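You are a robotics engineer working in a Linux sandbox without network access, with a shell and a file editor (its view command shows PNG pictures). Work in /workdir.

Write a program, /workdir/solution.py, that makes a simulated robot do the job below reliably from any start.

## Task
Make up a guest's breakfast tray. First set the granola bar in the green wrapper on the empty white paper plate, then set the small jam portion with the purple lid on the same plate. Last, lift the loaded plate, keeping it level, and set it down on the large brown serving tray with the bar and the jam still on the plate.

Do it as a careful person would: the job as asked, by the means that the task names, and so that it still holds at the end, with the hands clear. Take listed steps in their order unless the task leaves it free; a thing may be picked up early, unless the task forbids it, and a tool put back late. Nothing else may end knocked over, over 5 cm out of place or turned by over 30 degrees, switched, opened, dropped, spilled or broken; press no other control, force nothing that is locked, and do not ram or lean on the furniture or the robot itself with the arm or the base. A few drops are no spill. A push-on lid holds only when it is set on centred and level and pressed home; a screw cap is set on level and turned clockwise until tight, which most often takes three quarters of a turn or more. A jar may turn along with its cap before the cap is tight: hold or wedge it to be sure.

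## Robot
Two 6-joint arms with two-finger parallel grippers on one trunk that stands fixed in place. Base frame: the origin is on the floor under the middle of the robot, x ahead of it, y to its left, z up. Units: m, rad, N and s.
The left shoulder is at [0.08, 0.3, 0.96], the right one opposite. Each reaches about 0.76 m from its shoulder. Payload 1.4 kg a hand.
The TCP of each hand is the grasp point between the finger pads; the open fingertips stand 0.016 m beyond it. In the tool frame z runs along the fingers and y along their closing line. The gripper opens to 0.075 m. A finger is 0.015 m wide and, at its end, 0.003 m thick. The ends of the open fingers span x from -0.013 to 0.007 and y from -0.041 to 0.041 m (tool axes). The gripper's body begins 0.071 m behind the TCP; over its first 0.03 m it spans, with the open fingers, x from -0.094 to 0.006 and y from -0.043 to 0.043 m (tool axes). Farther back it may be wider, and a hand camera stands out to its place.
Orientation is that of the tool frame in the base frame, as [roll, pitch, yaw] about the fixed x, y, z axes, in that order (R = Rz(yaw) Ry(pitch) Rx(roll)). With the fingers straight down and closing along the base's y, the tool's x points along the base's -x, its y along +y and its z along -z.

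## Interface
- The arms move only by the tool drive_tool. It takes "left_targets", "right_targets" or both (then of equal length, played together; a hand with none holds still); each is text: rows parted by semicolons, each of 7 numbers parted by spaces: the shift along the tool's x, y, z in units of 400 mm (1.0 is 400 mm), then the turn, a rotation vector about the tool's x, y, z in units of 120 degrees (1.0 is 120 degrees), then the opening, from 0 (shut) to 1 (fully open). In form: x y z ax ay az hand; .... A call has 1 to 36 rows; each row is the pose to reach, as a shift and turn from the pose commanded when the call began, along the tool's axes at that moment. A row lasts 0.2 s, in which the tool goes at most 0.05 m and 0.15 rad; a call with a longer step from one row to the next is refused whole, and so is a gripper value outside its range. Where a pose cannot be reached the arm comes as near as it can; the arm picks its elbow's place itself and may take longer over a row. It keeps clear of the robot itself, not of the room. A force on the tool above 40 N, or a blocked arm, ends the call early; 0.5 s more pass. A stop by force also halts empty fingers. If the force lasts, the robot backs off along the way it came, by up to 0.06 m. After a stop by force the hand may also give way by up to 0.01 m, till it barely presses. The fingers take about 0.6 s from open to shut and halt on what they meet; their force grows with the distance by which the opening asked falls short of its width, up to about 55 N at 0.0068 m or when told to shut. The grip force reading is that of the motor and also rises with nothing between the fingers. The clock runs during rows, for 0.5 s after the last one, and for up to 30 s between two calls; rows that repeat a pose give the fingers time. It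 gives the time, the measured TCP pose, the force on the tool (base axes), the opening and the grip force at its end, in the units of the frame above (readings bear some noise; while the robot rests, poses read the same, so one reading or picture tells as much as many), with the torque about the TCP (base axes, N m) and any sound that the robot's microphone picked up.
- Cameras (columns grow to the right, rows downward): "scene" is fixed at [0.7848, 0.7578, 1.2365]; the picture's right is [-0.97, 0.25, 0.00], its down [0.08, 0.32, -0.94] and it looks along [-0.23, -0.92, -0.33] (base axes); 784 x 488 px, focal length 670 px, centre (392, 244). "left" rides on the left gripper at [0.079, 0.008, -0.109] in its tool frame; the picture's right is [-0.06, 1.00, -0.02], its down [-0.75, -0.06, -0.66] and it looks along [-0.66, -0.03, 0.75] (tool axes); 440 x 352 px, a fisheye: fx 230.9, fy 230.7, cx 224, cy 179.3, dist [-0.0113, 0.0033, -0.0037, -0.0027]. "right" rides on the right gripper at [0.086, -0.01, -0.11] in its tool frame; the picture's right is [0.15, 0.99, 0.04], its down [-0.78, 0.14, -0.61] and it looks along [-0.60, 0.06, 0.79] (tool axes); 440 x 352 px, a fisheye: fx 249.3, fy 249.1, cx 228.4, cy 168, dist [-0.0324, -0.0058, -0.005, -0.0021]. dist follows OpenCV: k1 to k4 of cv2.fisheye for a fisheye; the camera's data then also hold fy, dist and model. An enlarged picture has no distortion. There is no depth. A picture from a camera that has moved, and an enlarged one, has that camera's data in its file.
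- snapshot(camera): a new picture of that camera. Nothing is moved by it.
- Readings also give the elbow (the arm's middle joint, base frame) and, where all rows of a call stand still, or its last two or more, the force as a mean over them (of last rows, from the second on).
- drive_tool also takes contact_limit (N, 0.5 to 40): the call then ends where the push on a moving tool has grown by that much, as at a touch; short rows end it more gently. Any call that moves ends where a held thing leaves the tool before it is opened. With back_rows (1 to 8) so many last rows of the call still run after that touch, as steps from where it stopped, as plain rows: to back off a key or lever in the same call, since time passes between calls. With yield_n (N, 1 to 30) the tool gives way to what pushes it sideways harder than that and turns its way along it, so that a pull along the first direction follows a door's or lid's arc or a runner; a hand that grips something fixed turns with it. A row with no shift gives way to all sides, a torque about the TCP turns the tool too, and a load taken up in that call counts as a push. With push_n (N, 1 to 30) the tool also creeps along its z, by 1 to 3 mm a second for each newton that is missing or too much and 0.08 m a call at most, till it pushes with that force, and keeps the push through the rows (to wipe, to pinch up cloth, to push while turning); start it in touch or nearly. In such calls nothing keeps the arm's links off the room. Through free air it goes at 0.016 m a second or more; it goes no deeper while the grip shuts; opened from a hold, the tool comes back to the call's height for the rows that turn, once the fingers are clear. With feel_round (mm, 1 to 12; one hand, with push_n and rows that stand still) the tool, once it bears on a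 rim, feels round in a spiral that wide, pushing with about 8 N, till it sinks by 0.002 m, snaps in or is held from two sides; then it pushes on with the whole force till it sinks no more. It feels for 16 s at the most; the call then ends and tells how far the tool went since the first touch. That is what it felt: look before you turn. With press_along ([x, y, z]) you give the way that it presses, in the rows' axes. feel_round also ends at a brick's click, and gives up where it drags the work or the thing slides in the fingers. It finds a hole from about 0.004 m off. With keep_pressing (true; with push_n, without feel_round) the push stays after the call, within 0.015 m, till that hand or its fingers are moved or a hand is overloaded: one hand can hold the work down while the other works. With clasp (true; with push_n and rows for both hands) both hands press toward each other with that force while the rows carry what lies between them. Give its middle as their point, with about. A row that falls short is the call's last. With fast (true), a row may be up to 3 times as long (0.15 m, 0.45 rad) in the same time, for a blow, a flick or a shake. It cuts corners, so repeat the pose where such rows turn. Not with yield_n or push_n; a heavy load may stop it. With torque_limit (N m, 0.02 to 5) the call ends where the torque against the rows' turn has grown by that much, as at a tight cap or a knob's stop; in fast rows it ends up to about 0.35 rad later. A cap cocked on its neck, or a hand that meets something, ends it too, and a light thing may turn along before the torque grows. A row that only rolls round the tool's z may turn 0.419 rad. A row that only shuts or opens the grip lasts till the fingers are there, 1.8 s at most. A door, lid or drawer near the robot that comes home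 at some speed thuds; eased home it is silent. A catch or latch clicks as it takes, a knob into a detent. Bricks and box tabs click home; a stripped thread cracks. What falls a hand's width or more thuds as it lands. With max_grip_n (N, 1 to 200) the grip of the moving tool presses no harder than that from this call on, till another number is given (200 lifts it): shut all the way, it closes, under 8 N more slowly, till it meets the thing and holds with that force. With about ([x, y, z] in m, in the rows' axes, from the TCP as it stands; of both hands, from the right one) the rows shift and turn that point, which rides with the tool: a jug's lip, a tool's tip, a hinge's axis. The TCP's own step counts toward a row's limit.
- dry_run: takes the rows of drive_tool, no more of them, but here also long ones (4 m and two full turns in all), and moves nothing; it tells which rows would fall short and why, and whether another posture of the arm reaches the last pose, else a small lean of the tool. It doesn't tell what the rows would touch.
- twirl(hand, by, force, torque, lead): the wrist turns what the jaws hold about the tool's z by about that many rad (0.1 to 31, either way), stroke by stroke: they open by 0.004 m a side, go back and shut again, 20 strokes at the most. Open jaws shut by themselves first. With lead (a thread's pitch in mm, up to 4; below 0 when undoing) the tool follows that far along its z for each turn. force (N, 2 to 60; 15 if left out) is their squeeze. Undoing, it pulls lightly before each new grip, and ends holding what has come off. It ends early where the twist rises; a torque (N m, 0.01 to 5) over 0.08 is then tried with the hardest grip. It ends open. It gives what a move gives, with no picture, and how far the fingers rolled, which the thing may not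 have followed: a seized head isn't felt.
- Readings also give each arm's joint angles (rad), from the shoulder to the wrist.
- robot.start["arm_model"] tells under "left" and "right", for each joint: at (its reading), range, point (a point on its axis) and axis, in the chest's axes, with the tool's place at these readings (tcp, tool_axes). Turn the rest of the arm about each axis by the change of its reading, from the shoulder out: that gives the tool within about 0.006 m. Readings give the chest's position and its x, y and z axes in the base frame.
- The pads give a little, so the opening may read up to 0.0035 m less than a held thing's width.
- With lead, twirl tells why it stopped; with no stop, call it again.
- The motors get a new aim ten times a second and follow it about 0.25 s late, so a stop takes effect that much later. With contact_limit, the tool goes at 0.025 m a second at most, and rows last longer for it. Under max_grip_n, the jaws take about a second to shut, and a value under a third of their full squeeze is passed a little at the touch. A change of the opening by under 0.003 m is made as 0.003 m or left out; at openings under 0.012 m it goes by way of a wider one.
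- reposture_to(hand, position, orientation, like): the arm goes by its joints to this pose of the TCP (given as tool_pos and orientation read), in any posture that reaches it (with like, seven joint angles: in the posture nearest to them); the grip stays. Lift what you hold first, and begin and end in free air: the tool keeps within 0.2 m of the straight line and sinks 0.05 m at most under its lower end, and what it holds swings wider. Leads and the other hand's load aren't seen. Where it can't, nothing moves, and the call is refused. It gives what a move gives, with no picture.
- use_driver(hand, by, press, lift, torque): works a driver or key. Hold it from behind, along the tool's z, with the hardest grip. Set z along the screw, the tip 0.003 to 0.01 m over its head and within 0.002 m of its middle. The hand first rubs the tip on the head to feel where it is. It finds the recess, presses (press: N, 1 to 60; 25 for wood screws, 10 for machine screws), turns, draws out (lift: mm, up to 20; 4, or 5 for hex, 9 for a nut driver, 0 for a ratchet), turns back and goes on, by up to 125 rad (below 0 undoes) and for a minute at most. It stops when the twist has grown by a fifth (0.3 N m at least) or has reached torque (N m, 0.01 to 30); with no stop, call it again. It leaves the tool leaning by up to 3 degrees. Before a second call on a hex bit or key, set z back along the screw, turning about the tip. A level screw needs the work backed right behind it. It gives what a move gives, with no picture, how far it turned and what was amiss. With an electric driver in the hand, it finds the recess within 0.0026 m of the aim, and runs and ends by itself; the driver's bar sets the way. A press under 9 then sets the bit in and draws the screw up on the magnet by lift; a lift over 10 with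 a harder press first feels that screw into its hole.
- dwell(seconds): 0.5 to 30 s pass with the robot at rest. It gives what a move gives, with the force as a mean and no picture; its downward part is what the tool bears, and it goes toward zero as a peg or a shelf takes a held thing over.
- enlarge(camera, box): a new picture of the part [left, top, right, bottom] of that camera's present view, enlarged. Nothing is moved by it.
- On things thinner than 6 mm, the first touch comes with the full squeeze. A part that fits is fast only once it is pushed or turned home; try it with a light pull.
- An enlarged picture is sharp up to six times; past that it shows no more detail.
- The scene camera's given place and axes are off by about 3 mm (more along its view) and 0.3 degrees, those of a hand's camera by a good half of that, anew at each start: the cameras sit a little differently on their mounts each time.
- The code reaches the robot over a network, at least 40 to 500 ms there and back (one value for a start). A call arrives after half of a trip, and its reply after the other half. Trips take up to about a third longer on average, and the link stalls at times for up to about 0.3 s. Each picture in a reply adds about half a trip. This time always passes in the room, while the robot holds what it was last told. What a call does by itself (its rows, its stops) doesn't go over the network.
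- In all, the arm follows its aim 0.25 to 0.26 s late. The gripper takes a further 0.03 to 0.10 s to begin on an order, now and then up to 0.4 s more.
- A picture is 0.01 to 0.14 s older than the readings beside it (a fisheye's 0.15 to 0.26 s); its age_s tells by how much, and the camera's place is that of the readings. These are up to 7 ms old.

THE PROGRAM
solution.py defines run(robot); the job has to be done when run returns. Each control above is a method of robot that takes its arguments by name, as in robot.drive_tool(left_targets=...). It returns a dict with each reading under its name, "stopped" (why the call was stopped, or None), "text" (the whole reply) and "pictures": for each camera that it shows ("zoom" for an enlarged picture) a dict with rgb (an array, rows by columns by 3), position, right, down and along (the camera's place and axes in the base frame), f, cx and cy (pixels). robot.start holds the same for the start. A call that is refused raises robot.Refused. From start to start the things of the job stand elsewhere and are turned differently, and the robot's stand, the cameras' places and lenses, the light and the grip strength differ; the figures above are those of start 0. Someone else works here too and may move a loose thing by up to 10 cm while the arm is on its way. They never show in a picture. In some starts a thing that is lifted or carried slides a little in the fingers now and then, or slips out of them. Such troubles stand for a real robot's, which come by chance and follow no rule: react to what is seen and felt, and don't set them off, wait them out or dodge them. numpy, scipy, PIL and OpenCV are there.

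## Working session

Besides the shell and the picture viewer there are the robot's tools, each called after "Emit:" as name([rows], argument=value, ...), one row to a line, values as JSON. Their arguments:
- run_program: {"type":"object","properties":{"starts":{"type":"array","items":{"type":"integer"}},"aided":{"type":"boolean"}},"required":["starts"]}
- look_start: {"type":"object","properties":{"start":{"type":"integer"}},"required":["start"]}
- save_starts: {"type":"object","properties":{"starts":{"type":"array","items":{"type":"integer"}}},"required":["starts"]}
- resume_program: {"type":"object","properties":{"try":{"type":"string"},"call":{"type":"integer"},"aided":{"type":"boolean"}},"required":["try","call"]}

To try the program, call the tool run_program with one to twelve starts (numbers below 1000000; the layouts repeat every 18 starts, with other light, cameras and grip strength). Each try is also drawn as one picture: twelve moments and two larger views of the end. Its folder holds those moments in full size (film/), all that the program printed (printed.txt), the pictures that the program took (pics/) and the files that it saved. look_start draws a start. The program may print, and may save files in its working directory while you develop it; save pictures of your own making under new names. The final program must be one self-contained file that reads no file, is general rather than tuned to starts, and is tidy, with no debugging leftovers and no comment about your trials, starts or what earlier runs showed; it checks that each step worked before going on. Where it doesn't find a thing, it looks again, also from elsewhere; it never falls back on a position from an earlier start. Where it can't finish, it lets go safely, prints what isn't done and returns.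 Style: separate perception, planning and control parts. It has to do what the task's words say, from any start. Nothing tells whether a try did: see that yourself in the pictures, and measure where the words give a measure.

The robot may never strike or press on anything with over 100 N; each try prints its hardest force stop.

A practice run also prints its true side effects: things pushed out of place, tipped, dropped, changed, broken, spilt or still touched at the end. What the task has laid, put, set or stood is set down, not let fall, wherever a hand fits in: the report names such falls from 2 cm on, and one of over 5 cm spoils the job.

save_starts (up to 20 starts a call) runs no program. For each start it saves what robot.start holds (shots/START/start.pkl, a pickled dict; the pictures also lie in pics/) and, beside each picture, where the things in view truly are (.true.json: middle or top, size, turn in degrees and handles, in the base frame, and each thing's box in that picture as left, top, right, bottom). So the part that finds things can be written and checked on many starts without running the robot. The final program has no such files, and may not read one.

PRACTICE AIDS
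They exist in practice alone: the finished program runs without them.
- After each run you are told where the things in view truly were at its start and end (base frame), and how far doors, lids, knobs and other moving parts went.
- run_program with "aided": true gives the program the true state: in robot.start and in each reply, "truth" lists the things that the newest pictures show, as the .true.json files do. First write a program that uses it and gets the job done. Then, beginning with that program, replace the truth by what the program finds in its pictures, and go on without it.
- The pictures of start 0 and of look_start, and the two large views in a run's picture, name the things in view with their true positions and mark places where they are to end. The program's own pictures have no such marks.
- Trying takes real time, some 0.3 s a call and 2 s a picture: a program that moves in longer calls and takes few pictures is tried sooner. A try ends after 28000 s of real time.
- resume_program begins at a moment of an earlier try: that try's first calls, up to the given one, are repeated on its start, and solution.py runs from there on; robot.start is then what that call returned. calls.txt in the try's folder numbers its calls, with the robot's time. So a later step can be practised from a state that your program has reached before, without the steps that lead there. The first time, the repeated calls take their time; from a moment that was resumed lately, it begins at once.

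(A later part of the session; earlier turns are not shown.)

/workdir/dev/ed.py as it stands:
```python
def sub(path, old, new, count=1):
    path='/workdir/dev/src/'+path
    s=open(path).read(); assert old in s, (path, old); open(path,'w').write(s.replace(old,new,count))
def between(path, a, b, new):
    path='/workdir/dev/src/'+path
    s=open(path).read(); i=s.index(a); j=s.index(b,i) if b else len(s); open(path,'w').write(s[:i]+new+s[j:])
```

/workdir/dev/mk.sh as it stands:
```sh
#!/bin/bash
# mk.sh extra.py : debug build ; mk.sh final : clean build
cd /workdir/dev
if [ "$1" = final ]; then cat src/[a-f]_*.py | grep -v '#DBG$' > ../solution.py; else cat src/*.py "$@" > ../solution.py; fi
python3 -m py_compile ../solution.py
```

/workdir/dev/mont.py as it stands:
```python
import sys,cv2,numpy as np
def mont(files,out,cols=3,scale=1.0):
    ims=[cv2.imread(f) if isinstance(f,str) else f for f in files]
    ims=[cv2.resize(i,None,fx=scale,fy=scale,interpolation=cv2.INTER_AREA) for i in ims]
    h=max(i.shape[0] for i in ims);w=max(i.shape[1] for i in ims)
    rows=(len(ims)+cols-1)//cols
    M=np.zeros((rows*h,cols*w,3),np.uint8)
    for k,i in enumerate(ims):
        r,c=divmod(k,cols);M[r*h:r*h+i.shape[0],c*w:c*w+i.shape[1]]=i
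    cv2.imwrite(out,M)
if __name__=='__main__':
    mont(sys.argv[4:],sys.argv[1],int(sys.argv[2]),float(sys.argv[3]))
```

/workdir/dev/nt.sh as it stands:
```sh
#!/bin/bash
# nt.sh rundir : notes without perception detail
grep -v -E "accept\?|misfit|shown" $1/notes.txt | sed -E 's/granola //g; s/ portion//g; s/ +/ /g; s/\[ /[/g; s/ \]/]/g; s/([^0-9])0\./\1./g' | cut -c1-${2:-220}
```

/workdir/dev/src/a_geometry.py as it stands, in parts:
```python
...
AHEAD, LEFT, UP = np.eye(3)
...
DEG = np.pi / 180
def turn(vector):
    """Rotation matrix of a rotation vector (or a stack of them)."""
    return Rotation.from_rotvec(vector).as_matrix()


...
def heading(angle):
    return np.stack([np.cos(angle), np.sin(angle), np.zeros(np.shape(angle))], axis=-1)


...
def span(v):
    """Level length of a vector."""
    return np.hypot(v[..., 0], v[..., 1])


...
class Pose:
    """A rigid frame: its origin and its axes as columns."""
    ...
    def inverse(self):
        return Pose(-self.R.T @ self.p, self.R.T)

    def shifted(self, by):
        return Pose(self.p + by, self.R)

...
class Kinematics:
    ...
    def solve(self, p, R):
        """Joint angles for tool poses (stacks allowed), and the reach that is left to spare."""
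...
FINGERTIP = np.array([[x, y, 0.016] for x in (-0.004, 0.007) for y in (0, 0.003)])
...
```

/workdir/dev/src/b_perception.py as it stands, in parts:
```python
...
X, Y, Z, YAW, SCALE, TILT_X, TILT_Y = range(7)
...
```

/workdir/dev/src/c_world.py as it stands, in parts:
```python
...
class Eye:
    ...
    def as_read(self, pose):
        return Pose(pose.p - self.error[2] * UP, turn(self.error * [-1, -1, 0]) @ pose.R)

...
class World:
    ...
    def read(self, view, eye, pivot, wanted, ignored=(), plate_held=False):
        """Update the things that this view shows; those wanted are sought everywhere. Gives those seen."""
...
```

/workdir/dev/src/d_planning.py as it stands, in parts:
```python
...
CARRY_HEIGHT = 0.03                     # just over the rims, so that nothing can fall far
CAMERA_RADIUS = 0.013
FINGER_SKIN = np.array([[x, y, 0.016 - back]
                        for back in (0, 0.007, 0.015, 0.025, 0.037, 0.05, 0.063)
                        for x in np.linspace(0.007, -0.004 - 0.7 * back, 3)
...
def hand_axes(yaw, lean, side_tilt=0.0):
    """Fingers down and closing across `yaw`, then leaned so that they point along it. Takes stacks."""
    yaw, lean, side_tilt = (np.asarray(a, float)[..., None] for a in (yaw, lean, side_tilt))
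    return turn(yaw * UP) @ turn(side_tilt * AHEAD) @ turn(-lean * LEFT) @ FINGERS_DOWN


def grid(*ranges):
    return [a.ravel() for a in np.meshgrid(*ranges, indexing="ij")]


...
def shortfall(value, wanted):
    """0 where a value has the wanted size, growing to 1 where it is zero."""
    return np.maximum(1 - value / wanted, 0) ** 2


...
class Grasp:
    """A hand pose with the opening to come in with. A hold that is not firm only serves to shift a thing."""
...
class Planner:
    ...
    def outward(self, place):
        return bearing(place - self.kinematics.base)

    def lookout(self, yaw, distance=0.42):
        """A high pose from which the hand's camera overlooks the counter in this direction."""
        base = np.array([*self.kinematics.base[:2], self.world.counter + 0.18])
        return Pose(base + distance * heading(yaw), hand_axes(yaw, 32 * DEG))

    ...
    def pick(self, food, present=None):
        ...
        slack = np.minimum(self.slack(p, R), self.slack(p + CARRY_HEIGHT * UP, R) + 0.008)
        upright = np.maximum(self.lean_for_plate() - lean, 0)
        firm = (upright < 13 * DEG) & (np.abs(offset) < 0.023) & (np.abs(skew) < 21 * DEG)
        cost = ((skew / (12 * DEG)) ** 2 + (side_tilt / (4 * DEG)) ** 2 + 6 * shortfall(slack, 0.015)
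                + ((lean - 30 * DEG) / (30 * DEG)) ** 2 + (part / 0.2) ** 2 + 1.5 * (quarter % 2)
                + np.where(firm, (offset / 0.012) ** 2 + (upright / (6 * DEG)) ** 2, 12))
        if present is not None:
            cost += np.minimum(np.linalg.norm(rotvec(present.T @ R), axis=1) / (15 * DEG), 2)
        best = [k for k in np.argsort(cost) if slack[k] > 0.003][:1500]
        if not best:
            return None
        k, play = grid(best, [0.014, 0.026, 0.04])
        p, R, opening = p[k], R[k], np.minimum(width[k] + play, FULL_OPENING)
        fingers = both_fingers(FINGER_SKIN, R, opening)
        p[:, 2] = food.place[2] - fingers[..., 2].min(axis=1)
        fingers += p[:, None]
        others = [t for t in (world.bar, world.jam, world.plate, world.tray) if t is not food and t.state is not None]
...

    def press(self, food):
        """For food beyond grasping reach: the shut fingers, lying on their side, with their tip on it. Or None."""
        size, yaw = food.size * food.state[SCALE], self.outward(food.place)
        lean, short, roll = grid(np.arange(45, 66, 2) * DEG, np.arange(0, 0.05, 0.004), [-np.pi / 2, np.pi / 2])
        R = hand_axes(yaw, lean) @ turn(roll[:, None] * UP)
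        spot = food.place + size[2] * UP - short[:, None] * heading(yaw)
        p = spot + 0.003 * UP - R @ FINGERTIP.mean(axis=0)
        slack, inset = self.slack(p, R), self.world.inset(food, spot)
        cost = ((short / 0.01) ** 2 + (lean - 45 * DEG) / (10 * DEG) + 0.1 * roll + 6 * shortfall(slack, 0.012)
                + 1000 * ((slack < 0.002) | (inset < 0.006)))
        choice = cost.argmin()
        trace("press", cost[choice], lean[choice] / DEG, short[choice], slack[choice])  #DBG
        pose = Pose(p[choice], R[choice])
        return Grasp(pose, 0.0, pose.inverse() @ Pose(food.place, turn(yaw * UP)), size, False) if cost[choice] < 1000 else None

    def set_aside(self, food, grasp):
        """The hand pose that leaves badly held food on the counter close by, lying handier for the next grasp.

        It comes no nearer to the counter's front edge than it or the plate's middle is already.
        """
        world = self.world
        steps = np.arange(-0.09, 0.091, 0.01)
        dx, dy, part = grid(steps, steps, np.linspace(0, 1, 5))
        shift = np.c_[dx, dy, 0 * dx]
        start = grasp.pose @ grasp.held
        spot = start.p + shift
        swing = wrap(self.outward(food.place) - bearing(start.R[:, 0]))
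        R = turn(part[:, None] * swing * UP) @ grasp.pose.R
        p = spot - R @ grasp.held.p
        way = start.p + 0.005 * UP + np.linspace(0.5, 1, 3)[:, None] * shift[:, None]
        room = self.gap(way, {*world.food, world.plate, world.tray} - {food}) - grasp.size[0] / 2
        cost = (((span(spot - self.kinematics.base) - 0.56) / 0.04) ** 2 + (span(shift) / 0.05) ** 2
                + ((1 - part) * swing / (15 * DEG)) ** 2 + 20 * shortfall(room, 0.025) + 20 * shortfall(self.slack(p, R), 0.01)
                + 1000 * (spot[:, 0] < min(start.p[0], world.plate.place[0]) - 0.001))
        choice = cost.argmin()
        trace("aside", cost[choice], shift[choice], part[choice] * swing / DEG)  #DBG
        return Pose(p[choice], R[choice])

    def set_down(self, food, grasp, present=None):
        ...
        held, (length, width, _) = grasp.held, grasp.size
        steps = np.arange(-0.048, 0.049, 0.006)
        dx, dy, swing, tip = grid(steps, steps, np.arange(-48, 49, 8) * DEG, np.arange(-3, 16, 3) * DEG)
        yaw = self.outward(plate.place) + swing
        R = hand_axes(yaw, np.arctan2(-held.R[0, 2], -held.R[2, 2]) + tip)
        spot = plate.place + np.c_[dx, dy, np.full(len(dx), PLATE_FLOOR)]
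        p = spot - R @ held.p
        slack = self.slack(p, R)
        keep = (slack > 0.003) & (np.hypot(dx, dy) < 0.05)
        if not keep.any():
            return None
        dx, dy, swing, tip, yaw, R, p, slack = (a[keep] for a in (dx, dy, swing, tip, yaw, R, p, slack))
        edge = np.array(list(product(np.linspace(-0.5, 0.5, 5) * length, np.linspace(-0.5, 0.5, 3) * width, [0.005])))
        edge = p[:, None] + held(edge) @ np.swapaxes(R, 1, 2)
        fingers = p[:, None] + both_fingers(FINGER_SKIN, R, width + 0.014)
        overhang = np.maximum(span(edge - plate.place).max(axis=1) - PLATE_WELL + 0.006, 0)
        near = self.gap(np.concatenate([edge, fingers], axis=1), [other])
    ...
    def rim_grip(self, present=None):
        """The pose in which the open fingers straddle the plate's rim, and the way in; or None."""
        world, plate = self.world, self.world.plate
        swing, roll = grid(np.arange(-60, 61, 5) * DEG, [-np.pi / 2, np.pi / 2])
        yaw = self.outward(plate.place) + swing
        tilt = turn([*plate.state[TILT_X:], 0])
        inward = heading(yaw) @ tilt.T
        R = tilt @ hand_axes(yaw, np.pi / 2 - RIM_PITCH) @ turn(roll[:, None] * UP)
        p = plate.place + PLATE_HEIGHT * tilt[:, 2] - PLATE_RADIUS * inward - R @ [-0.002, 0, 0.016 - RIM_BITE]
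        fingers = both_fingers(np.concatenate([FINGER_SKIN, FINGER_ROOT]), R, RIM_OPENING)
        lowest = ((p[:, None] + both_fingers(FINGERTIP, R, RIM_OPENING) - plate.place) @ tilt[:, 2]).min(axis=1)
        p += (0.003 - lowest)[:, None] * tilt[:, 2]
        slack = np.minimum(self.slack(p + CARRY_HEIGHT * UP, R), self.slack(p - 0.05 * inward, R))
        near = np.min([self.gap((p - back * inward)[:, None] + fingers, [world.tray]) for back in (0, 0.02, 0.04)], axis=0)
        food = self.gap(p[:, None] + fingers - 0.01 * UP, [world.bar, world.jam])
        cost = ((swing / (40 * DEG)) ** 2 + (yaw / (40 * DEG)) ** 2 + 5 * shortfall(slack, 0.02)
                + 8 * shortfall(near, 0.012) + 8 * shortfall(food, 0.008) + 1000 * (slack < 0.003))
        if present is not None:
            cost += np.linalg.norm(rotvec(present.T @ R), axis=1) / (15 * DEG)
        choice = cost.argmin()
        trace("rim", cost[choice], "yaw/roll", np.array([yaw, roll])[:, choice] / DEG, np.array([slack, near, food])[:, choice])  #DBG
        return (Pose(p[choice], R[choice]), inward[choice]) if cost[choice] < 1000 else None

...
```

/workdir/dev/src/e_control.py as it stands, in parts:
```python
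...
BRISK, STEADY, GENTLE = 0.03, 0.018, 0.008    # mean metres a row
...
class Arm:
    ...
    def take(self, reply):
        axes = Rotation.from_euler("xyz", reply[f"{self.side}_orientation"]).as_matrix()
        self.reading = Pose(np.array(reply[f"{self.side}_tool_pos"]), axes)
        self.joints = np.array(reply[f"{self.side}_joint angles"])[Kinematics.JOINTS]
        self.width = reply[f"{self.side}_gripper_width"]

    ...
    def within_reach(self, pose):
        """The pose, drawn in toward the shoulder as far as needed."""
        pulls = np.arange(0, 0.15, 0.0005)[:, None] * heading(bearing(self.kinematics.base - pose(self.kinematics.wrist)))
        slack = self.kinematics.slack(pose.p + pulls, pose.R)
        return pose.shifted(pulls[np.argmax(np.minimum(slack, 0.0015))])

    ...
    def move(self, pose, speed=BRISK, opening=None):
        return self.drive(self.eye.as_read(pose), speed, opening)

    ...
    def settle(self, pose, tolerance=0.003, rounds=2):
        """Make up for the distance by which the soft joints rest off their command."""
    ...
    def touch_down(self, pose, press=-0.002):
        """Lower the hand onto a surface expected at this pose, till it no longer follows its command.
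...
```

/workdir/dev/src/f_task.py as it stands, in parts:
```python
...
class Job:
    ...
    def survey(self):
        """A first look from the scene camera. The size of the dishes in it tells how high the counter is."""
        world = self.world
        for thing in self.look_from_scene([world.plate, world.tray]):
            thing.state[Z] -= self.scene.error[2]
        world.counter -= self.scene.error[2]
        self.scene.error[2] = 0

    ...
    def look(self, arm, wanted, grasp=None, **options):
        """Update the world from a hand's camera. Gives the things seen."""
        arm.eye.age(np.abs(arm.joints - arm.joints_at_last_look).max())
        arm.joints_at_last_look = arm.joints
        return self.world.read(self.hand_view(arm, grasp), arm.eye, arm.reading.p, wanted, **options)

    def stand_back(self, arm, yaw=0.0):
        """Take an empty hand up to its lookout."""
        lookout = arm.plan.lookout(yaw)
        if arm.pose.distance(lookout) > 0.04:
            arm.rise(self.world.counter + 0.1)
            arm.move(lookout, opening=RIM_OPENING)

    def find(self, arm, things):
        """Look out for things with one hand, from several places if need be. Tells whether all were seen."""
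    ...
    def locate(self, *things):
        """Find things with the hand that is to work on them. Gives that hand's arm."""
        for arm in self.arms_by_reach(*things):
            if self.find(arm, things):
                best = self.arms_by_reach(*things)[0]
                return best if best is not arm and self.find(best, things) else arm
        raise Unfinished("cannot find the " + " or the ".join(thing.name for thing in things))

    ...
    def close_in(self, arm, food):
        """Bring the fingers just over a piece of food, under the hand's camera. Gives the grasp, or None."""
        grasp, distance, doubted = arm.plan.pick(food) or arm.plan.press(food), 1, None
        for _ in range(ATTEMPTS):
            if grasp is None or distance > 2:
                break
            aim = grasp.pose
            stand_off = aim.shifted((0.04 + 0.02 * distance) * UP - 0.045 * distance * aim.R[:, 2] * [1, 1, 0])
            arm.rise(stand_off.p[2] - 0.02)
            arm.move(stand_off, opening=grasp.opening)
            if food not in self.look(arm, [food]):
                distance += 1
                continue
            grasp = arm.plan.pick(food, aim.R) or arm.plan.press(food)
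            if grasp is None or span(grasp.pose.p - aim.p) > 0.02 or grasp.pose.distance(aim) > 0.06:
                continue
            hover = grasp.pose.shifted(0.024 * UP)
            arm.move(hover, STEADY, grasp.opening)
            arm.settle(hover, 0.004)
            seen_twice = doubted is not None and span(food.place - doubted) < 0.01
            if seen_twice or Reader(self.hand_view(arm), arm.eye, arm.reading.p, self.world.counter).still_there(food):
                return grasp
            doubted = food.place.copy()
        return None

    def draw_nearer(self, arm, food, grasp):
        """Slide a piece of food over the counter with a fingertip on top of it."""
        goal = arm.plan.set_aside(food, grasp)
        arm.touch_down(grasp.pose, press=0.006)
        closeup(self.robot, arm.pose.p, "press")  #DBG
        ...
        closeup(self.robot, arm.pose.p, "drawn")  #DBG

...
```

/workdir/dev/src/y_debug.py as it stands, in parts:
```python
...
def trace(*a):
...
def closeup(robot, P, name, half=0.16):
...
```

```bash
cd /workdir && dev/nt.sh runs/012_start2 250 | sed -n '/== put bar/,/== take plate/p' | cut -c1-170
```

```text
== put bar
place bar cost 4.606 d [-.024 -.006] swing/tip [-8. 6.] slack/over/near/lens [.01 .011 .084 .012]
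l t 26.7 true [.5433 .0017 .9227] lag [1.7 2.6 -2.1] F [-2.9 2.2 -1.1] elb .335 .41 w .0348 6.7
LOOK 4 left err [.4353 -3.5867 5.2554] +- [.5058 .5038 2.5847] | plate [.649 -.038 .866 . 1. . .] | jam [.675 .116 .866 58.406 .983 . .]
place bar cost 3.157 d [-.018 -.012] swing/tip [-8. 6.] slack/over/near/lens [.01 .004 .089 .012]
l t 29.4 true [.624 -.0453 .9066] lag [-.6 .1 -6.9] F [6.6 -3.6 -1.] elb .463 .48 w .0348 7.3
l t 30.6 true [.624 -.0461 .883] lag [-.8 -.6 -7.5] F [12.6 -7.1 1.7] elb .586 .62 w .0348 7
l t 31.4 true [.6245 -.0468 .8819] lag [-.6 -1.7 -4.6] F [8.6 -5.1 .7] elb .607 .64 w .0348 6.3
l t 32.2 true [.6259 -.048 .8811] lag [.8 -2.9 -1.4] F [8.9 -6. 1.3] elb .618 .65 w .0348 7
l t 33 true [.6279 -.0489 .8806] lag [2.8 -3.8 2.1] F [10.6 -6.4 2.7] elb .627 .67 w .0348 6.8
l t 33.9 true [.6284 -.0493 .8802] lag [3.3 -4.2 5.7] F [9.3 -5.5 1.7] elb .651 .68 w .0348 7.1
l t 34.7 true [.6292 -.0503 .8794] lag [4.1 -5.2 8.9] F [7.2 -4.6 2.4] elb .654 .7 w .0348 7
touched [4.6443 -4.8922 -8.1189]
l t 35.9 true [.6236 -.0461 .8854] lag [-1.5 -1. -3.5] F [-6.9 3.2 -1.4] elb .614 .62 w .0348 6.4
TRUTH 03set | bar [.619, -.052, .878] y139 t2 | plat [.639, -.053, .869] y11 t0 | port [.672, .099, .867] y-32 t0 | tray [.739, -.441, .869] y-92 t0
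l t 37.2 true [.6238 -.0464 .8867] lag [-1.3 -1.3 -2.2] F [-.6 -.6 -.2] elb .611 .62 w .0488 .1
l t 38.8 true [.6115 -.0376 .9578] lag [1.6 -1.2 -10.4] F [5.2 -1.8 -1.2] elb .351 .41 w .0488 .1
l t 42 true [.4799 .2986 1.0387] lag [-.4 -1.4 -7.3] F [-3.5 -.6 -4.3] elb 1.271 1.26 w .0269 .1
r t 43.8 true [.4434 -.1336 1.0464] lag [-1.2 -3.1 .5] F [-4.5 -3. -3.3] elb 1.349 1.34 w .0264 0
LOOK 5 right err [-.8607 -1.1123 13.739] +- [.4945 .5054 3.167] | plate [.642 -.057 .866 . 1.001 . .] | bar [.624 -.054 .871 139.522 .993 .218 1.033] | jam [.676 .095 .86
r t 46.2 true [.4766 -.2987 1.0468] lag [-3.7 1.3 .9] F [-5.3 .9 -3.1] elb 1.386 1.38 w .0264 0
l t 48.2 true [.4393 .1269 1.047] lag [-1.2 5.4 1.] F [-4. 2.6 -2.4] elb 1.286 1.27 w .0269 .1
LOOK 6 left err [-.1271 -3.5702 12.1525] +- [.6569 .5046 3.4925] | plate [.649 -.038 .866 . .999 . .] | bar [.631 -.037 .872 142.64 .999 .24 .313] | jam [.676 .115 .866 6
== take jam
pick jam cost 3.037 skew/lean/side [-5. 48. .] off -.003598 need 46 slack .01995 gaps [.012 .007 .014] open .075 True
l t 51.1 true [.6385 .1385 .9442] lag [-1.6 -.6 2.3] F [-12.8 2.4 -2.1] elb .942 .94 w .0746 .1
LOOK 7 left err [1.1988 -3.6134 15.7792] +- [.3153 .3077 1.2543] | plate [.653 -.05 .866 . .999 . .] | bar [.634 -.051 .871 140.066 .997 .933 .635] | jam [.682 .101 .866 
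pick jam cost 3.357 skew/lean/side [-5. 48. .] off -.003639 need 46 slack .01401 gaps [.012 .007 .014] open .075 True
l t 53.2 true [.6743 .1087 .9102] lag [1.1 2.3 4.2] F [-15.7 3.7 -1.6] elb .592 .59 w .0746 .1
l t 54 true [.6745 .107 .9088] lag [2.2 2.6 6.3] F [-7.8 2.8 -.8] elb .574 .59 w .0746 .2
still there? [33.3803]
l t 55.1 true [.6446 .1237 .9356] lag [-1.1 -1.7 -6.4] F [8.9 -1.4 .2] elb .88 .89 w .0746 0
LOOK 8 left err [1.4165 -3.451 13.7975] +- [.2259 .2481 .9107] | plate [.652 -.051 .866 . 1.001 . .] | bar [.633 -.051 .871 140.43 .997 1.052 .713] | jam [.745 .094 .866 
press .8029 53 .004 .01397
l t 60.8 true [.6973 .1132 .9598] lag [1.4 2.6 6.2] F [-7.4 3. -.2] elb .991 1 w 0 16.9
LOOK 9 left err [1.484 -3.3525 16.7793] +- [.9037 1.0698 3.4644] | plate [.654 -.056 .866 . 1. . .] | jam [.745 .09 .866 60.952 .977 . .]
press .8029 53 .004 .01333
l t 62.7 true [.7312 .0984 .922] lag [.6 2.5 4.6] F [-18.1 5.2 -1.3] elb .644 .62 w 0 16.3
l t 63.5 true [.7314 .0975 .9198] lag [1.3 3.8 6.4] F [-3.5 1.5 -.6] elb .635 .6 w 0 16.7
still there? [3.3164]
aside 5.983 [-.09 .03 -.] 0
l t 64.9 true [.7305 .0963 .9033] lag [.8 3.4 6.9] F [3.2 .1 1.9] elb .684 .66 w 0 17
l t 65.7 true [.7302 .0964 .8983] lag [.4 3.7 5.9] F [-7.7 2.6 1.4] elb .684 .67 w 0 17.2
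l t 66.6 true [.7315 .096 .8993] lag [1.5 3.6 10.9] F [.7 -.1 2.3] elb .684 .68 w 0 16.7
l t 67.4 true [.7316 .0955 .8968] lag [1.6 3.1 12.4] F [4.8 .7 1.6] elb .688 .69 w 0 16.5
touched [.9847 -.3761 3.4308]
l t 68.2 true [.7316 .0956 .8966] lag [1.6 3.2 11.7] F [-2.4 1.6 .9] elb .688 .68 w 0 16.8
TRUTH 04press | bar [.619, -.052, .874] y139 t0 | plat [.639, -.053, .869] y11 t0 | port [.736, .088, .867] y-31 t0 | tray [.739, -.441, .869] y-92 t0
l t 71.3 true [.6409 .1212 .8786] lag [.9 -1.2 -6.3] F [6.5 -2.3 -.9] elb 1.538 1.55 w 0 16.6
TRUTH 05drawn | bar [.619, -.052, .874] y139 t0 | plat [.639, -.053, .869] y11 t0 | port [.726, .091, .867] y-31 t0 | tray [.739, -.441, .869] y-92 t0
l t 73.1 true [.64 .1213 .9583] lag [. -1.1 -13.9] F [-2.4 -1.1 -2.8] elb 1.401 1.4 w 0 17.2
l t 77.5 true [.4453 .1302 1.0389] lag [1. .2 -7.] F [-.3 .5 -1.8] elb 1.36 1.35 w .026 0
LOOK 10 left err [.9797 -3.3114 17.2012] +- [.7932 .5642 4.0157] | plate [.649 -.037 .866 . 1.001 . .] | bar [.631 -.035 .872 142.845 .997 .634 .661] | jam [.736 .111 .86
== take jam
press .3809 49 0 .01018
l t 82.5 true [.691 .1221 .9594] lag [-1.6 -2.3 5.2] F [-1.2 -.7 1.1] elb .915 .92 w 0 9.5
LOOK 11 left err [1.2256 -3.1532 15.5771] +- [.9546 1.0982 3.6662] | plate [.656 -.052 .866 . 1. . .] | jam [.737 .095 .866 61.828 .972 . .]
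press .4429 51 0 .01267
l t 84.5 true [.727 .1022 .9229] lag [1. 2. 5.1] F [-15.9 3.5 -.1] elb .586 .6 w 0 9.5
l t 85.3 true [.7269 .1012 .9189] lag [1.7 2.7 5.5] F [3.3 .4 1.2] elb .604 .61 w 0 9.6
still there? [1.5317]
aside 5.27 [-.08 .03 -.] 0
l t 86.7 true [.7251 .1008 .8974] lag [.3 2.8 .6] F [3.9 -.8 2.9] elb .677 .67 w 0 9.8
l t 87.5 true [.7258 .1003 .8984] lag [.6 2.6 5.6] F [7.8 -1.5 -.2] elb .677 .68 w 0 10.1
l t 88.3 true [.7263 .1004 .896] lag [1.1 2.7 7.2] F [-1.5 . 2.7] elb .688 .69 w 0 9.9
l t 89.1 true [.7271 .0997 .8958] lag [2. 2.1 11.] F [5.6 -1.1 .9] elb .695 .7 w 0 9.6
l t 89.9 true [.7287 .0994 .8948] lag [3.6 1.8 14.] F [-2.9 .5 3.2] elb .703 .71 w 0 9
touched [2.6737 -.797 1.0387]
l t 90.7 true [.7287 .0994 .895] lag [3.6 1.8 13.4] F [-.4 .4 1.3] elb .703 .71 w 0 9.6
TRUTH 06press | bar [.619, -.052, .874] y139 t0 | plat [.639, -.053, .869] y11 t0 | port [.726, .09, .867] y-31 t0 | tray [.739, -.441, .869] y-92 t0
l t 93.7 true [.6491 .1255 .8775] lag [4. -2.1 -4.1] F [6.2 -1.1 -1.] elb 1.47 1.49 w 0 9.9
TRUTH 07drawn | bar [.619, -.052, .874] y139 t0 | plat [.639, -.053, .869] y11 t0 | port [.711, .094, .867] y-32 t0 | tray [.739, -.441, .869] y-92 t0
l t 95.5 true [.6442 .1277 .9566] lag [-.9 .1 -13.4] F [-1.5 .5 -2.6] elb 1.34 1.33 w 0 9.3
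l t 99.8 true [.4488 .1314 1.0432] lag [3.8 -.2 -2.8] F [5.3 -1.3 1.6] elb 1.346 1.35 w .026 0
LOOK 12 left err [.5376 -3.3241 16.121] +- [.6851 .5375 3.7194] | plate [.65 -.038 .866 . 1.001 . .] | bar [.632 -.037 .872 142.188 .997 .75 .797] | jam [.718 .113 .866 6
== take jam
pick jam cost 8.069 skew/lean/side [5. 51. 5.] off -.007184 need 46 slack .006154 gaps [.012 .008 .01] open .075 True
l t 102.8 true [.6722 .1283 .9485] lag [-.5 -1.2 3.6] F [-3.1 -.1 -.1] elb .815 .84 w .0746 .1
LOOK 13 left err [1.5025 -3.5116 14.1436] +- [.3711 .4035 2.3609] | plate [.649 -.047 .866 . 1. . .] | jam [.719 .1 .866 61.104 .972 . .]
pick jam cost 10.1 skew/lean/side [5. 51. 5.] off -.01079 need 46 slack .00613 gaps [.012 .007 .01] open .075 True
l t 104.6 true [.7032 .1112 .9135] lag [2.3 3.4 4.6] F [-5.6 1.9 .2] elb .339 .4 w .0746 .1
l t 105.6 true [.7029 .1076 .9131] lag [3.4 3. 8.1] F [. -.1 -.8] elb .312 .41 w .0746 .1
l t 106.4 true [.6996 .1082 .8929] lag [.6 3.8 -8.5] F [7.1 -2. -.9] elb .389 .41 w .0746 .1
still there? []
l t 107.5 true [.6923 .1104 .9208] lag [2. 3.5 -12.6] F [8. -2.8 -2.3] elb .358 .42 w .0746 .1
l t 108.5 true [.6719 .1158 .9434] lag [2.1 -3.3 -1.5] F [13.1 -4.6 2.3] elb .806 .84 w .0746 .1
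LOOK 14 left err [1.8998 -2.7825 6.9453] +- [.3123 .3647 1.8173] | plate [.656 -.052 .866 . 1.002 . .] | jam [.726 .097 .866 61.781 .991 . .]
press .2029 47 .004 .0131
l t 113.9 true [.6795 .1112 .9443] lag [-1.2 -1.4 -10.9] F [-5.4 .6 -2.3] elb .923 .92 w 0 16.9
LOOK 15 left err [1.2397 -3.2158 16.5874] +- [.7986 1.0409 3.2542] | plate [.654 -.052 .866 . 1. . .] | jam [.721 .099 .866 60.878 .981 . .]
pick jam cost 11.97 skew/lean/side [5. 51. 5.] off -.01089 need 46 slack .005376 gaps [.012 .01 .01] open .075 True
l t 119 true [.6719 .1216 .9349] lag [.1 2.9 -9.9] F [1.8 -.3 -.3] elb .822 .83 w .0745 .1
LOOK 16 left err [1.5283 -3.3737 16.1367] +- [.3467 .3907 2.174] | plate [.65 -.054 .866 . 1. . .] | jam [.719 .095 .866 61.005 .988 . .]
pick jam cost 10.14 skew/lean/side [5. 51. 5.] off -.01097 need 46 slack .005215 gaps [.011 .009 .011] open .075 True
l t 120.7 true [.7012 .1055 .9109] lag [.8 2.4 1.9] F [-9.6 2.7 .1] elb .405 .41 w .0745 0
l t 121.5 true [.7015 .1037 .9096] lag [1.8 2.7 2.2] F [-7.8 3.2 .7] elb .401 .42 w .0745 .1
l t 122.7 true [.703 .1013 .8914] lag [2.4 1.1 3.4] F [8.5 -1.6 2.8] elb .508 .53 w .0745 .1
l t 123.5 true [.7032 .1012 .8906] lag [2.5 .5 6.6] F [8.3 -1.7 3.4] elb .532 .55 w .0745 0
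l t 124.3 true [.7036 .1012 .8903] lag [2.9 .5 10.3] F [9.5 -2.3 2.7] elb .553 .57 w .0745 0
touched [.345 -1.0126 5.2707]
l t 125.3 true [.7021 .1018 .8931] lag [1.4 1.1 4.2] F [-12.8 4.7 -1.1] elb .531 .52 w .0745 0
TRUTH 08down | bar [.619, -.052, .874] y139 t0 | plat [.639, -.053, .869] y11 t0 | port [.711, .094, .867] y-32 t0 | tray [.739, -.441, .869] y-92 t0
l t 129 true [.704 .102 .8872] lag [3.3 1.3 3.5] F [-4.2 1.8 .2] elb .517 .52 w .0461 6.7
l t 130.8 true [.6978 .1065 .9088] lag [.3 2.6 -6.3] F [10.1 -2.7 -1.2] elb .393 .41 w .0461 6.4
l t 131.7 true [.6956 .1057 .9074] lag [-.5 1.4 -14.] F [7.8 -2.2 -1.5] elb .407 .4 w .0461 6.9
TRUTH 09held | bar [.619, -.052, .874] y139 t0 | plat [.639, -.053, .869] y11 t0 | port [.706, .096, .884] y-32 t2 | tray [.739, -.441, .869] y-92 t0
== put jam
place jam cost 10.32 d [.012 .048] swing/tip [-24. 3.] slack/over/near/lens [.007 .013 .006 .007]
l t 134.3 true [.6151 .0737 .9169] lag [51.3 15.9 -11.4] F [-6.5 2.1 -1.7] elb .443 .41 w .0326 0 stopped: stopped in row 9 (left hand): the held thing left the tool; the
l t 136.4 true [.6507 .0136 .9013] lag [-.9 3.7 -14.7] F [6.3 -3.2 .] elb .428 .4 w 0 .1
l t 137.4 true [.6538 .0111 .9168] lag [1.6 4.3 -6.5] F [-5.7 2.5 -.4] elb .386 .4 w 0 .1
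l t 138.2 true [.6526 .0103 .9079] lag [1.8 4.6 -9.6] F [-4.5 2.3 -.4] elb .429 .43 w 0 0
l t 139.6 true [.6545 .0072 .8869] lag [4. 1.8 -6.1] F [9.2 -3.8 1.8] elb .576 .59 w 0 0
l t 140.4 true [.6539 .0073 .886] lag [4.7 .6 -3.] F [10. -4.2 .9] elb .628 .64 w 0 .1
l t 141.2 true [.6552 .0068 .8851] lag [6. .1 .1] F [6.9 -2.9 2.1] elb .634 .66 w 0 .1
l t 142 true [.655 .0063 .885] lag [5.8 -.4 4.] F [11.9 -5.2 4.4] elb .642 .67 w 0 0
l t 142.8 true [.6552 .0064 .8849] lag [6. -.3 7.9] F [12. -3.3 4.5] elb .648 .68 w 0 .1
touched [3.1566 -3.3572 -5.0661]
l t 144.1 true [.6529 .0074 .8857] lag [3.7 .7 -7.3] F [.1 -.5 -.1] elb .642 .63 w 0 .1
TRUTH 10set | bar [.619, -.052, .874] y139 t0 | plat [.639, -.053, .869] y11 t0 | port [.656, .085, .867] y-66 t0 | tray [.739, -.441, .869] y-92 t0
l t 145.4 true [.6528 .007 .8856] lag [3.6 .3 -7.4] F [5.2 -1.7 -.2] elb .642 .63 w .0139 .1
l t 147 true [.635 .0139 .9498] lag [.3 1.8 -23.5] F [1.3 -.6 -2.3] elb .391 .4 w .0139 .1
l t 150.1 true [.481 .2964 1.036] lag [.7 -3.6 -10.] F [1. -1.8 -1.6] elb 1.306 1.3 w .026 .1
r t 151.8 true [.4386 -.1295 1.0495] lag [-4.7 -1.9 3.6] F [1. 1. 1.4] elb 1.401 1.39 w .0264 .1
LOOK 17 right err [-1.035 -1.1879 13.646] +- [.4031 .3877 2.4161] | plate [.643 -.058 .866 . 1.001 . .] | bar [.624 -.055 .871 139.299 .994 .111 .859] | jam [.662 .08 .86
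r t 154.2 true [.4765 -.2988 1.0474] lag [-3.8 1.2 1.5] F [-5.3 . -2.8] elb 1.393 1.37 w .0264 0
l t 156.2 true [.4365 .1185 1.0431] lag [-1.2 2.8 -2.9] F [-4.6 2.7 -2.7] elb 1.332 1.33 w .026 0
LOOK 18 left err [.7792 -3.7439 14.1199] +- [.5864 .4889 3.0824] | plate [.649 -.035 .866 . .999 . .] | jam [.663 .102 .866 23.308 .984 . .]
== take jam
pick jam cost 5.108 skew/lean/side [5. 51. 5.] off -.003642 need 46 slack .01248 gaps [.011 .008 .01] open .075 True
l t 159.2 true [.639 .1401 .9439] lag [-.1 -.3 -1.] F [8.9 -1.1 2.4] elb .726 .72 w .0746 0
LOOK 19 left err [1.02 -4.4425 14.8645] +- [.3012 .2897 1.2177] | plate [.649 -.049 .866 . .999 . .] | bar [.63 -.049 .871 139.337 .998 .619 .445] | jam [.662 .085 .866 2
pick jam cost 6.143 skew/lean/side [5. 51. 5.] off -.00738 need 46 slack .01484 gaps [.011 .008 .011] open .075 True
l t 161.3 true [.6513 .0998 .9083] lag [-3.6 2.6 -.9] F [-11.4 2.9 -1.1] elb .632 .59 w .0746 .1
l t 162.1 true [.6572 .0973 .9093] lag [-.7 2.3 -.6] F [-12.1 3.7 -1.8] elb .586 .55 w .0746 0
still there? [5.9011 80.045]
l t 163.4 true [.6559 .0963 .8876] lag [-.8 1.3 -.6] F [9.2 -.9 2.9] elb .665 .69 w .0746 .6
l t 164.2 true [.6562 .0962 .8872] lag [-. .8 3.] F [8.4 -.3 2.7] elb .698 .71 w .0746 .2
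l t 165 true [.6564 .0957 .8866] lag [.2 .3 6.4] F [10. -1. 3.8] elb .71 .72 w .0746 .5
l t 165.8 true [.6565 .0959 .8856] lag [.3 .5 9.4] F [-4.8 1.9 3.6] elb .717 .74 w .0746 .3
touched [1.636 -1.3166 .4113]
l t 166.8 true [.6556 .0976 .8878] lag [-.6 2.2 -.4] F [-11.6 1.9 -.9] elb .702 .69 w .0746 0
TRUTH 11down | bar [.619, -.052, .874] y139 t0 | plat [.639, -.053, .869] y11 t0 | port [.656, .085, .867] y-66 t0 | tray [.739, -.441, .869] y-92 t0
l t 170.5 true [.6571 .0973 .8871] lag [.9 1.9 -.7] F [-6. 2. -.2] elb .688 .69 w .0461 7.4
l t 172 true [.653 .0996 .9082] lag [-1.9 2.4 -7.] F [-15.4 2.9 -2.1] elb .597 .55 w .0461 6.8
l t 173.2 true [.6535 .0995 .9188] lag [-1.4 2.3 -3.4] F [-15.5 4. -3.1] elb .559 .5 w .0461 7
TRUTH 12held | bar [.619, -.052, .874] y139 t0 | plat [.639, -.053, .869] y11 t0 | port [.661, .087, .897] y-65 t1 | tray [.739, -.441, .869] y-92 t0
== put jam
place jam cost 14.78 d [.012 .048] swing/tip [-24. 3.] slack/over/near/lens [.003 .013 .005 .008]
l t 175.7 true [.5611 .0631 .9219] lag [-.2 2. -6.6] F [4.3 -1.3 .2] elb .431 .4 w .0461 6.3
LOOK 20 left err [1.1272 -3.6401 10.4305] +- [.6814 .5554 3.1401] | plate [.669 -.042 .866 . 1.001 . .]
place jam cost 32.2 d [.012 .048] swing/tip [-8. 3.] slack/over/near/lens [.009 .013 -.001 .008]
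l t 178.9 true [.6691 .0181 .9105] lag [-.9 1.8 -5.6] F [6.7 -3.1 .4] elb .454 .45 w .0461 6.3
l t 180.1 true [.6757 .0143 .8945] lag [5.2 -1.2 1.4] F [10.6 -4.6 2.3] elb .565 .58 w .0457 5.5
l t 180.9 true [.6751 .0134 .8923] lag [7.5 -3.1 3.2] F [11.2 -4.4 1.5] elb .646 .66 w .0457 5.4
l t 181.7 true [.673 .0139 .8905] lag [7.9 -4. 5.4] F [15. -5.8 1.7] elb .712 .72 w .0457 5.2
l t 182.5 true [.6727 .0137 .8888] lag [9.1 -5.5 7.7] F [6.3 -2.1 2.2] elb .742 .76 w .0457 4.8
l t 183.3 true [.6721 .0143 .8881] lag [9.8 -6.2 11.] F [8.8 -4.3 2.3] elb .775 .8 w .0457 5.1
l t 184.1 true [.672 .0142 .8866] lag [9.7 -6.3 13.5] F [4.3 -1.8 .3] elb .787 .81 w .0456 4.3
l t 185.5 true [.6698 .0148 .8803] lag [7.5 -5.7 11.2] F [-.6 .6 .7] elb .808 .82 w .0449 4.8
l t 186.3 true [.6698 .0151 .8802] lag [7.4 -6.1 15.1] F [1.5 -1.8 2.7] elb .81 .83 w .0449 4.6
l t 187.1 true [.6699 .015 .88] lag [7.5 -6.2 18.9] F [3.7 -2.3 4.1] elb .815 .84 w .0449 5
touched [-.124 -1.3334 -10.0896]
l t 188.1 true [.6701 .0151 .8804] lag [7.7 -6.1 9.6] F [-7.5 2.7 .] elb .808 .82 w .0449 4.6
TRUTH 13set | bar [.637, -.051, .874] y158 t0 | plat [.656, -.047, .869] y30 t0 | port [.674, .004, .874] y-40 t3 | tray [.739, -.441, .869] y-92 t0
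l t 189.4 true [.6701 .0143 .8811] lag [7.7 -6.9 10.3] F [-1.4 .1 1.] elb .808 .82 w .0588 0
l t 191 true [.661 .0208 .9554] lag [.5 -1.2 -.2] F [1.6 -1.1 .4] elb .45 .4 w .0588 0
l t 194 true [.4811 .2971 1.0371] lag [.8 -2.9 -8.8] F [-4.2 -1.6 -3.8] elb 1.293 1.29 w .0248 0
r t 196.2 true [.4366 -.1254 1.0481] lag [-5.8 .1 2.2] F [1. 1.2 1.3] elb 1.401 1.39 w .0264 .1
LOOK 21 right err [-.9936 -1.1601 14.1534] +- [.3565 .3377 2.1825] | plate [.661 -.048 .866 . 1.001 . .] | bar [.644 -.052 .871 157.771 .996 .093 1.165] | jam [.681 .001 
r t 198.3 true [.4731 -.2584 1.0493] lag [-5.5 4.4 3.3] F [-8.8 .9 -5.3] elb 1.389 1.38 w .0264 0
LOOK 22 right err [-.9783 -1.0429 11.5309] +- [.2155 .3001 1.8437] | plate [.662 -.05 .866 . 1.002 . .] | tray [.731 -.435 .866 88.226 1.002 . .] | bar [.643 -.053 .871 1
LOOK 23 scene err [-.0781 -.1278 1.5637] +- [.2 .1976 2.6545] | tray [.736 -.436 .866 88.073 .993 . .]
== take plate
```

```bash
cd /workdir/dev && python3 - <<'EOF'
from ed import *
between('d_planning.py','    def press(self','    def set_aside(','''    def hook(self, food):
        """For food beyond grasping reach: the shut fingers lie on their side over its far edge, or on its top. Or None."""
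        size, yaw = food.size * food.state[SCALE], self.outward(food.place)
        lean, beyond = grid(np.arange(41, 66, 2) * DEG, np.arange(-0.05, 0.07, 0.003))
        R = hand_axes(yaw, lean) @ turn(-np.pi / 2 * UP)
        spot = food.place + size[2] * UP + beyond[:, None] * heading(yaw)
        p = spot + 0.003 * UP - R @ FINGERTIP.mean(axis=0)
        slack, inset = self.slack(p, R), self.world.inset(food, spot)
        far_edge = beyond[inset > 0].max()
        cost = (((beyond - far_edge - 0.012) / 0.008) ** 2 + lean / (5 * DEG) + 4 * shortfall(slack, 0.012)
                + 1000 * ((slack < LEAST_SLACK) | ((beyond < 0) & (inset < 0.006))))
        choice = cost.argmin()
        trace("hook", cost[choice], lean[choice] / DEG, beyond[choice] - far_edge, slack[choice])  #DBG
        pose = Pose(p[choice], R[choice])
        return Grasp(pose, 0.0, pose.inverse() @ Pose(food.place, turn(yaw * UP)), size, False) if cost[choice] < 1000 else None

''')
sub('d_planning.py','CAMERA_RADIUS = 0.013\n','CAMERA_RADIUS = 0.013\nLEAST_SLACK = 0.005                     # an elbow that gets straighter than this may snap through\n')
s=open('src/d_planning.py').read().replace('slack[k] > 0.003','slack[k] > LEAST_SLACK').replace('slack > 0.003','slack > LEAST_SLACK').replace('slack < 0.003','slack < LEAST_SLACK'); open('src/d_planning.py','w').write(s)
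sub('e_control.py','np.minimum(slack, 0.0015)','np.minimum(slack, LEAST_SLACK)')
sub('f_task.py','plan.press(','plan.hook(',2)
EOF
cat > x3.py <<'EOF'


def run(robot):
    job=Job(robot);w=job.world;L,R=job.arms
    job.survey(); job.locate(w.jam,w.plate)
    pick=L.plan.pick; L.plan.pick=lambda *a:None
    for f in (w.jam,w.bar):
        g=job.close_in(L,f)
        if g: job.draw_nearer(L,f,g)
        job.find(L,[w.plate,w.bar])
    yaw=L.plan.outward(w.plate.place)
    def at(side):
        Rr=hand_axes(yaw,38*DEG)
        return Pose(w.plate.place+side*heading(yaw+np.pi/2)-Rr@[.007,0,.016]+.006*UP,Rr)
    L.move(at(0).shifted(.05*UP-.04*heading(yaw)),opening=0);job.look(L,[w.plate])
    for side in (0,.05,.062,.074,.086,.098):
        g=at(side);L.move(g.shifted(.03*UP),STEADY);L.settle(g.shifted(.025*UP))
        hi=L.touch_down(g);trace('PROFILE',side,span(L.pose([.007,0,.016])-w.plate.place),hi)
        closeup(robot,L.pose.p,f'p{int(side*1e3)}');L.move(g.shifted(.04*UP),STEADY)
    job.stand_back(L)
    L.within_reach=lambda q:q
    L.move(Pose(np.array([.775,.3,w.counter+.1]),hand_axes(0,52*DEG)))
    L.move(Pose(np.array([.70,.3,w.counter+.1]),hand_axes(0,52*DEG)))
    goal=L.eye.as_read(L.plan.lookout(0))
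    r=robot.reposture_to(hand='left',position=goal.p.tolist(),orientation=Rotation.from_matrix(goal.R).as_euler('xyz').tolist(),like=np.insert(L.kinematics.solve(goal.p,goal.R)[0],2,0).tolist())
    L.take(r);L.command=goal;trace('REPOSTURE',r['text'][:200],L.joints,L.reading.p-goal.p)
    L.move(L.plan.lookout(.3));L.move(L.plan.lookout(0))
EOF
./mk.sh x3.py
```

```text
(no output)
```

Emit:
run_program(starts=[5], aided=true)

```text
start 5: the program ran to its end; ended at 126 s after 110 calls; force stops 0; side effects: none; picture: runs/013_start5/film.png
truly, at the start (base frame, m): granola bar middle [0.661, 0.325, 0.866], turned 39.0 degrees; paper plate middle [0.596, -0.014, 0.866], turned -13.0 degrees; jam portion middle [0.75, 0.144, 0.865], turned 117.0 degrees; serving tray middle [0.635, -0.419, 0.867], turned 12.0 degrees
truly, at the end (base frame, m): granola bar middle [0.63, 0.324, 0.866], turned 39.0 degrees; paper plate middle [0.605, -0.014, 0.866], turned -20.0 degrees; jam portion middle [0.67, 0.155, 0.865], turned 119.0 degrees; serving tray middle [0.635, -0.419, 0.867], turned 12.0 degrees; plastic cup middle [0.882, 0.336, 0.902], turned 52.0 degrees
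truly, parts that move: crockery cupboard door turns from 0 (shut) to 100 (open) degrees: 16.6 at the start, 16.6 to 16.6 on the way, 16.6 at the end
```

```bash
cd /workdir && dev/nt.sh runs/013_start5 150 | grep -E "TRUTH|PROFILE|hook|aside"; dev/nt.sh runs/013_start5 400 | tail -12;  python3 dev/mont.py dev/m2.png 4 0.45 runs/013_start5/close_0[1-4]*.jpg runs/013_start5/close_*p{62,74,86,98}.jpg
```

```text
hook 12.31 61 .012 .009995
hook 12.25 61 .012 .01061
aside 5.335 [-.09 .02 -.] 0
TRUTH 01press | bar [.661, .325, .866] y39 t0 | plat [.596, -.014, .866] y-13 t0 | port [.751, .144, .866] y117 t2 | tray [.635, -.419, .867] y12 t0
TRUTH 02drawn | bar [.661, .325, .866] y39 t0 | plat [.596, -.014, .866] y-13 t0 | port [.673, .154, .865] y119 t0 | tray [.635, -.419, .867] y12 t0
hook 8.2 41 .012 .05003
hook 8.2 41 .012 .04945
aside .4477 [-.03 -. -.] 0
TRUTH 03press | bar [.662, .325, .866] y39 t0 | plat [.596, -.014, .866] y-13 t0 | port [.67, .155, .865] y119 t0 | tray [.635, -.419, .867] y12 t0
TRUTH 04drawn | bar [.641, .324, .866] y40 t0 | plat [.596, -.014, .866] y-13 t0 | port [.67, .155, .865] y119 t0 | tray [.635, -.419, .867] y12 t0
PROFILE 0 .0006638 .001531
TRUTH 05p0 | bar [.63, .324, .866] y39 t0 | plat [.599, -.016, .866] y-13 t0 | port [.67, .155, .865] y119 t0 | tray [.635, -.419, .867] y12 t0
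PROFILE .05 .04959 .0006307
TRUTH 06p50 | bar [.63, .324, .866] y39 t0 | plat [.602, -.017, .866] y-13 t0 | port [.67, .155, .865] y119 t0 | tray [.635, -.419, .867] y12 t0
PROFILE .062 .06188 .0006307
TRUTH 07p62 | bar [.63, .324, .866] y39 t0 | plat [.604, -.018, .866] y-13 t0 | port [.67, .155, .865] y119 t0 | tray [.635, -.419, .867] y12 t0
PROFILE .074 .07455 .0008307
TRUTH 08p74 | bar [.63, .324, .866] y39 t0 | plat [.607, -.019, .866] y-14 t0 | port [.67, .155, .865] y119 t0 | tray [.635, -.419, .867] y12 t0
PROFILE .086 .08595 -.002469
TRUTH 09p86 | bar [.63, .324, .866] y39 t0 | plat [.608, -.018, .866] y-15 t0 | port [.67, .155, .865] y119 t0 | tray [.635, -.419, .867] y12 t0
PROFILE .098 .09854 -.002369
TRUTH 10p98 | bar [.63, .324, .866] y39 t0 | plat [.605, -.014, .866] y-20 t0 | port [.67, .155, .865] y119 t0 | tray [.635, -.419, .867] y12 t0
l t 118.3 true [.484 .2976 1.0276] lag [3.9 -2.4 -2.2] F [3.8 -.8 .4] elb 1.382 1.39 w .0259 .1
l t 120.6 true [.6963 .299 .9683] lag [-78.7 -1. 18.5] F [-3.5 -.8 .] elb .29 .24 w .0259 0 left hand out of reach, approached as far as the arm can: row 8 (row 8: the arm is stretched; short by .025 m and .035 rad)
l t 121.8 true [.6252 .2996 .9787] lag [-74.8 -.4 28.9] F [8.9 .7 2.1] elb 1.22 .89 w .0259 .1
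REPOSTURE t: 122.9
left_tool_pos: [.483, .2995, 1.0443]
left_orientation: [-3.122, .594, -3.128]
left_force: [2.4, -.6, 2.7]
left_wrist_torque: [.03, -.09, .01]
left_gripper_width: .0259
left_finger_for [-.005 .222 1.388 .939 1.555 .007] [.0029 -.0005 .0047]
l t 124.5 true [.4601 .4226 1.0305] lag [-1.2 -1.5 .7] F [-1.7 -.7 -.8] elb 1.395 1.38 w .0259 .1
l t 126.3 true [.4777 .3007 1.0287] lag [-2.4 .7 -1.1] F [1.7 -1.5 .9] elb 1.401 1.39 w .0259 0
```

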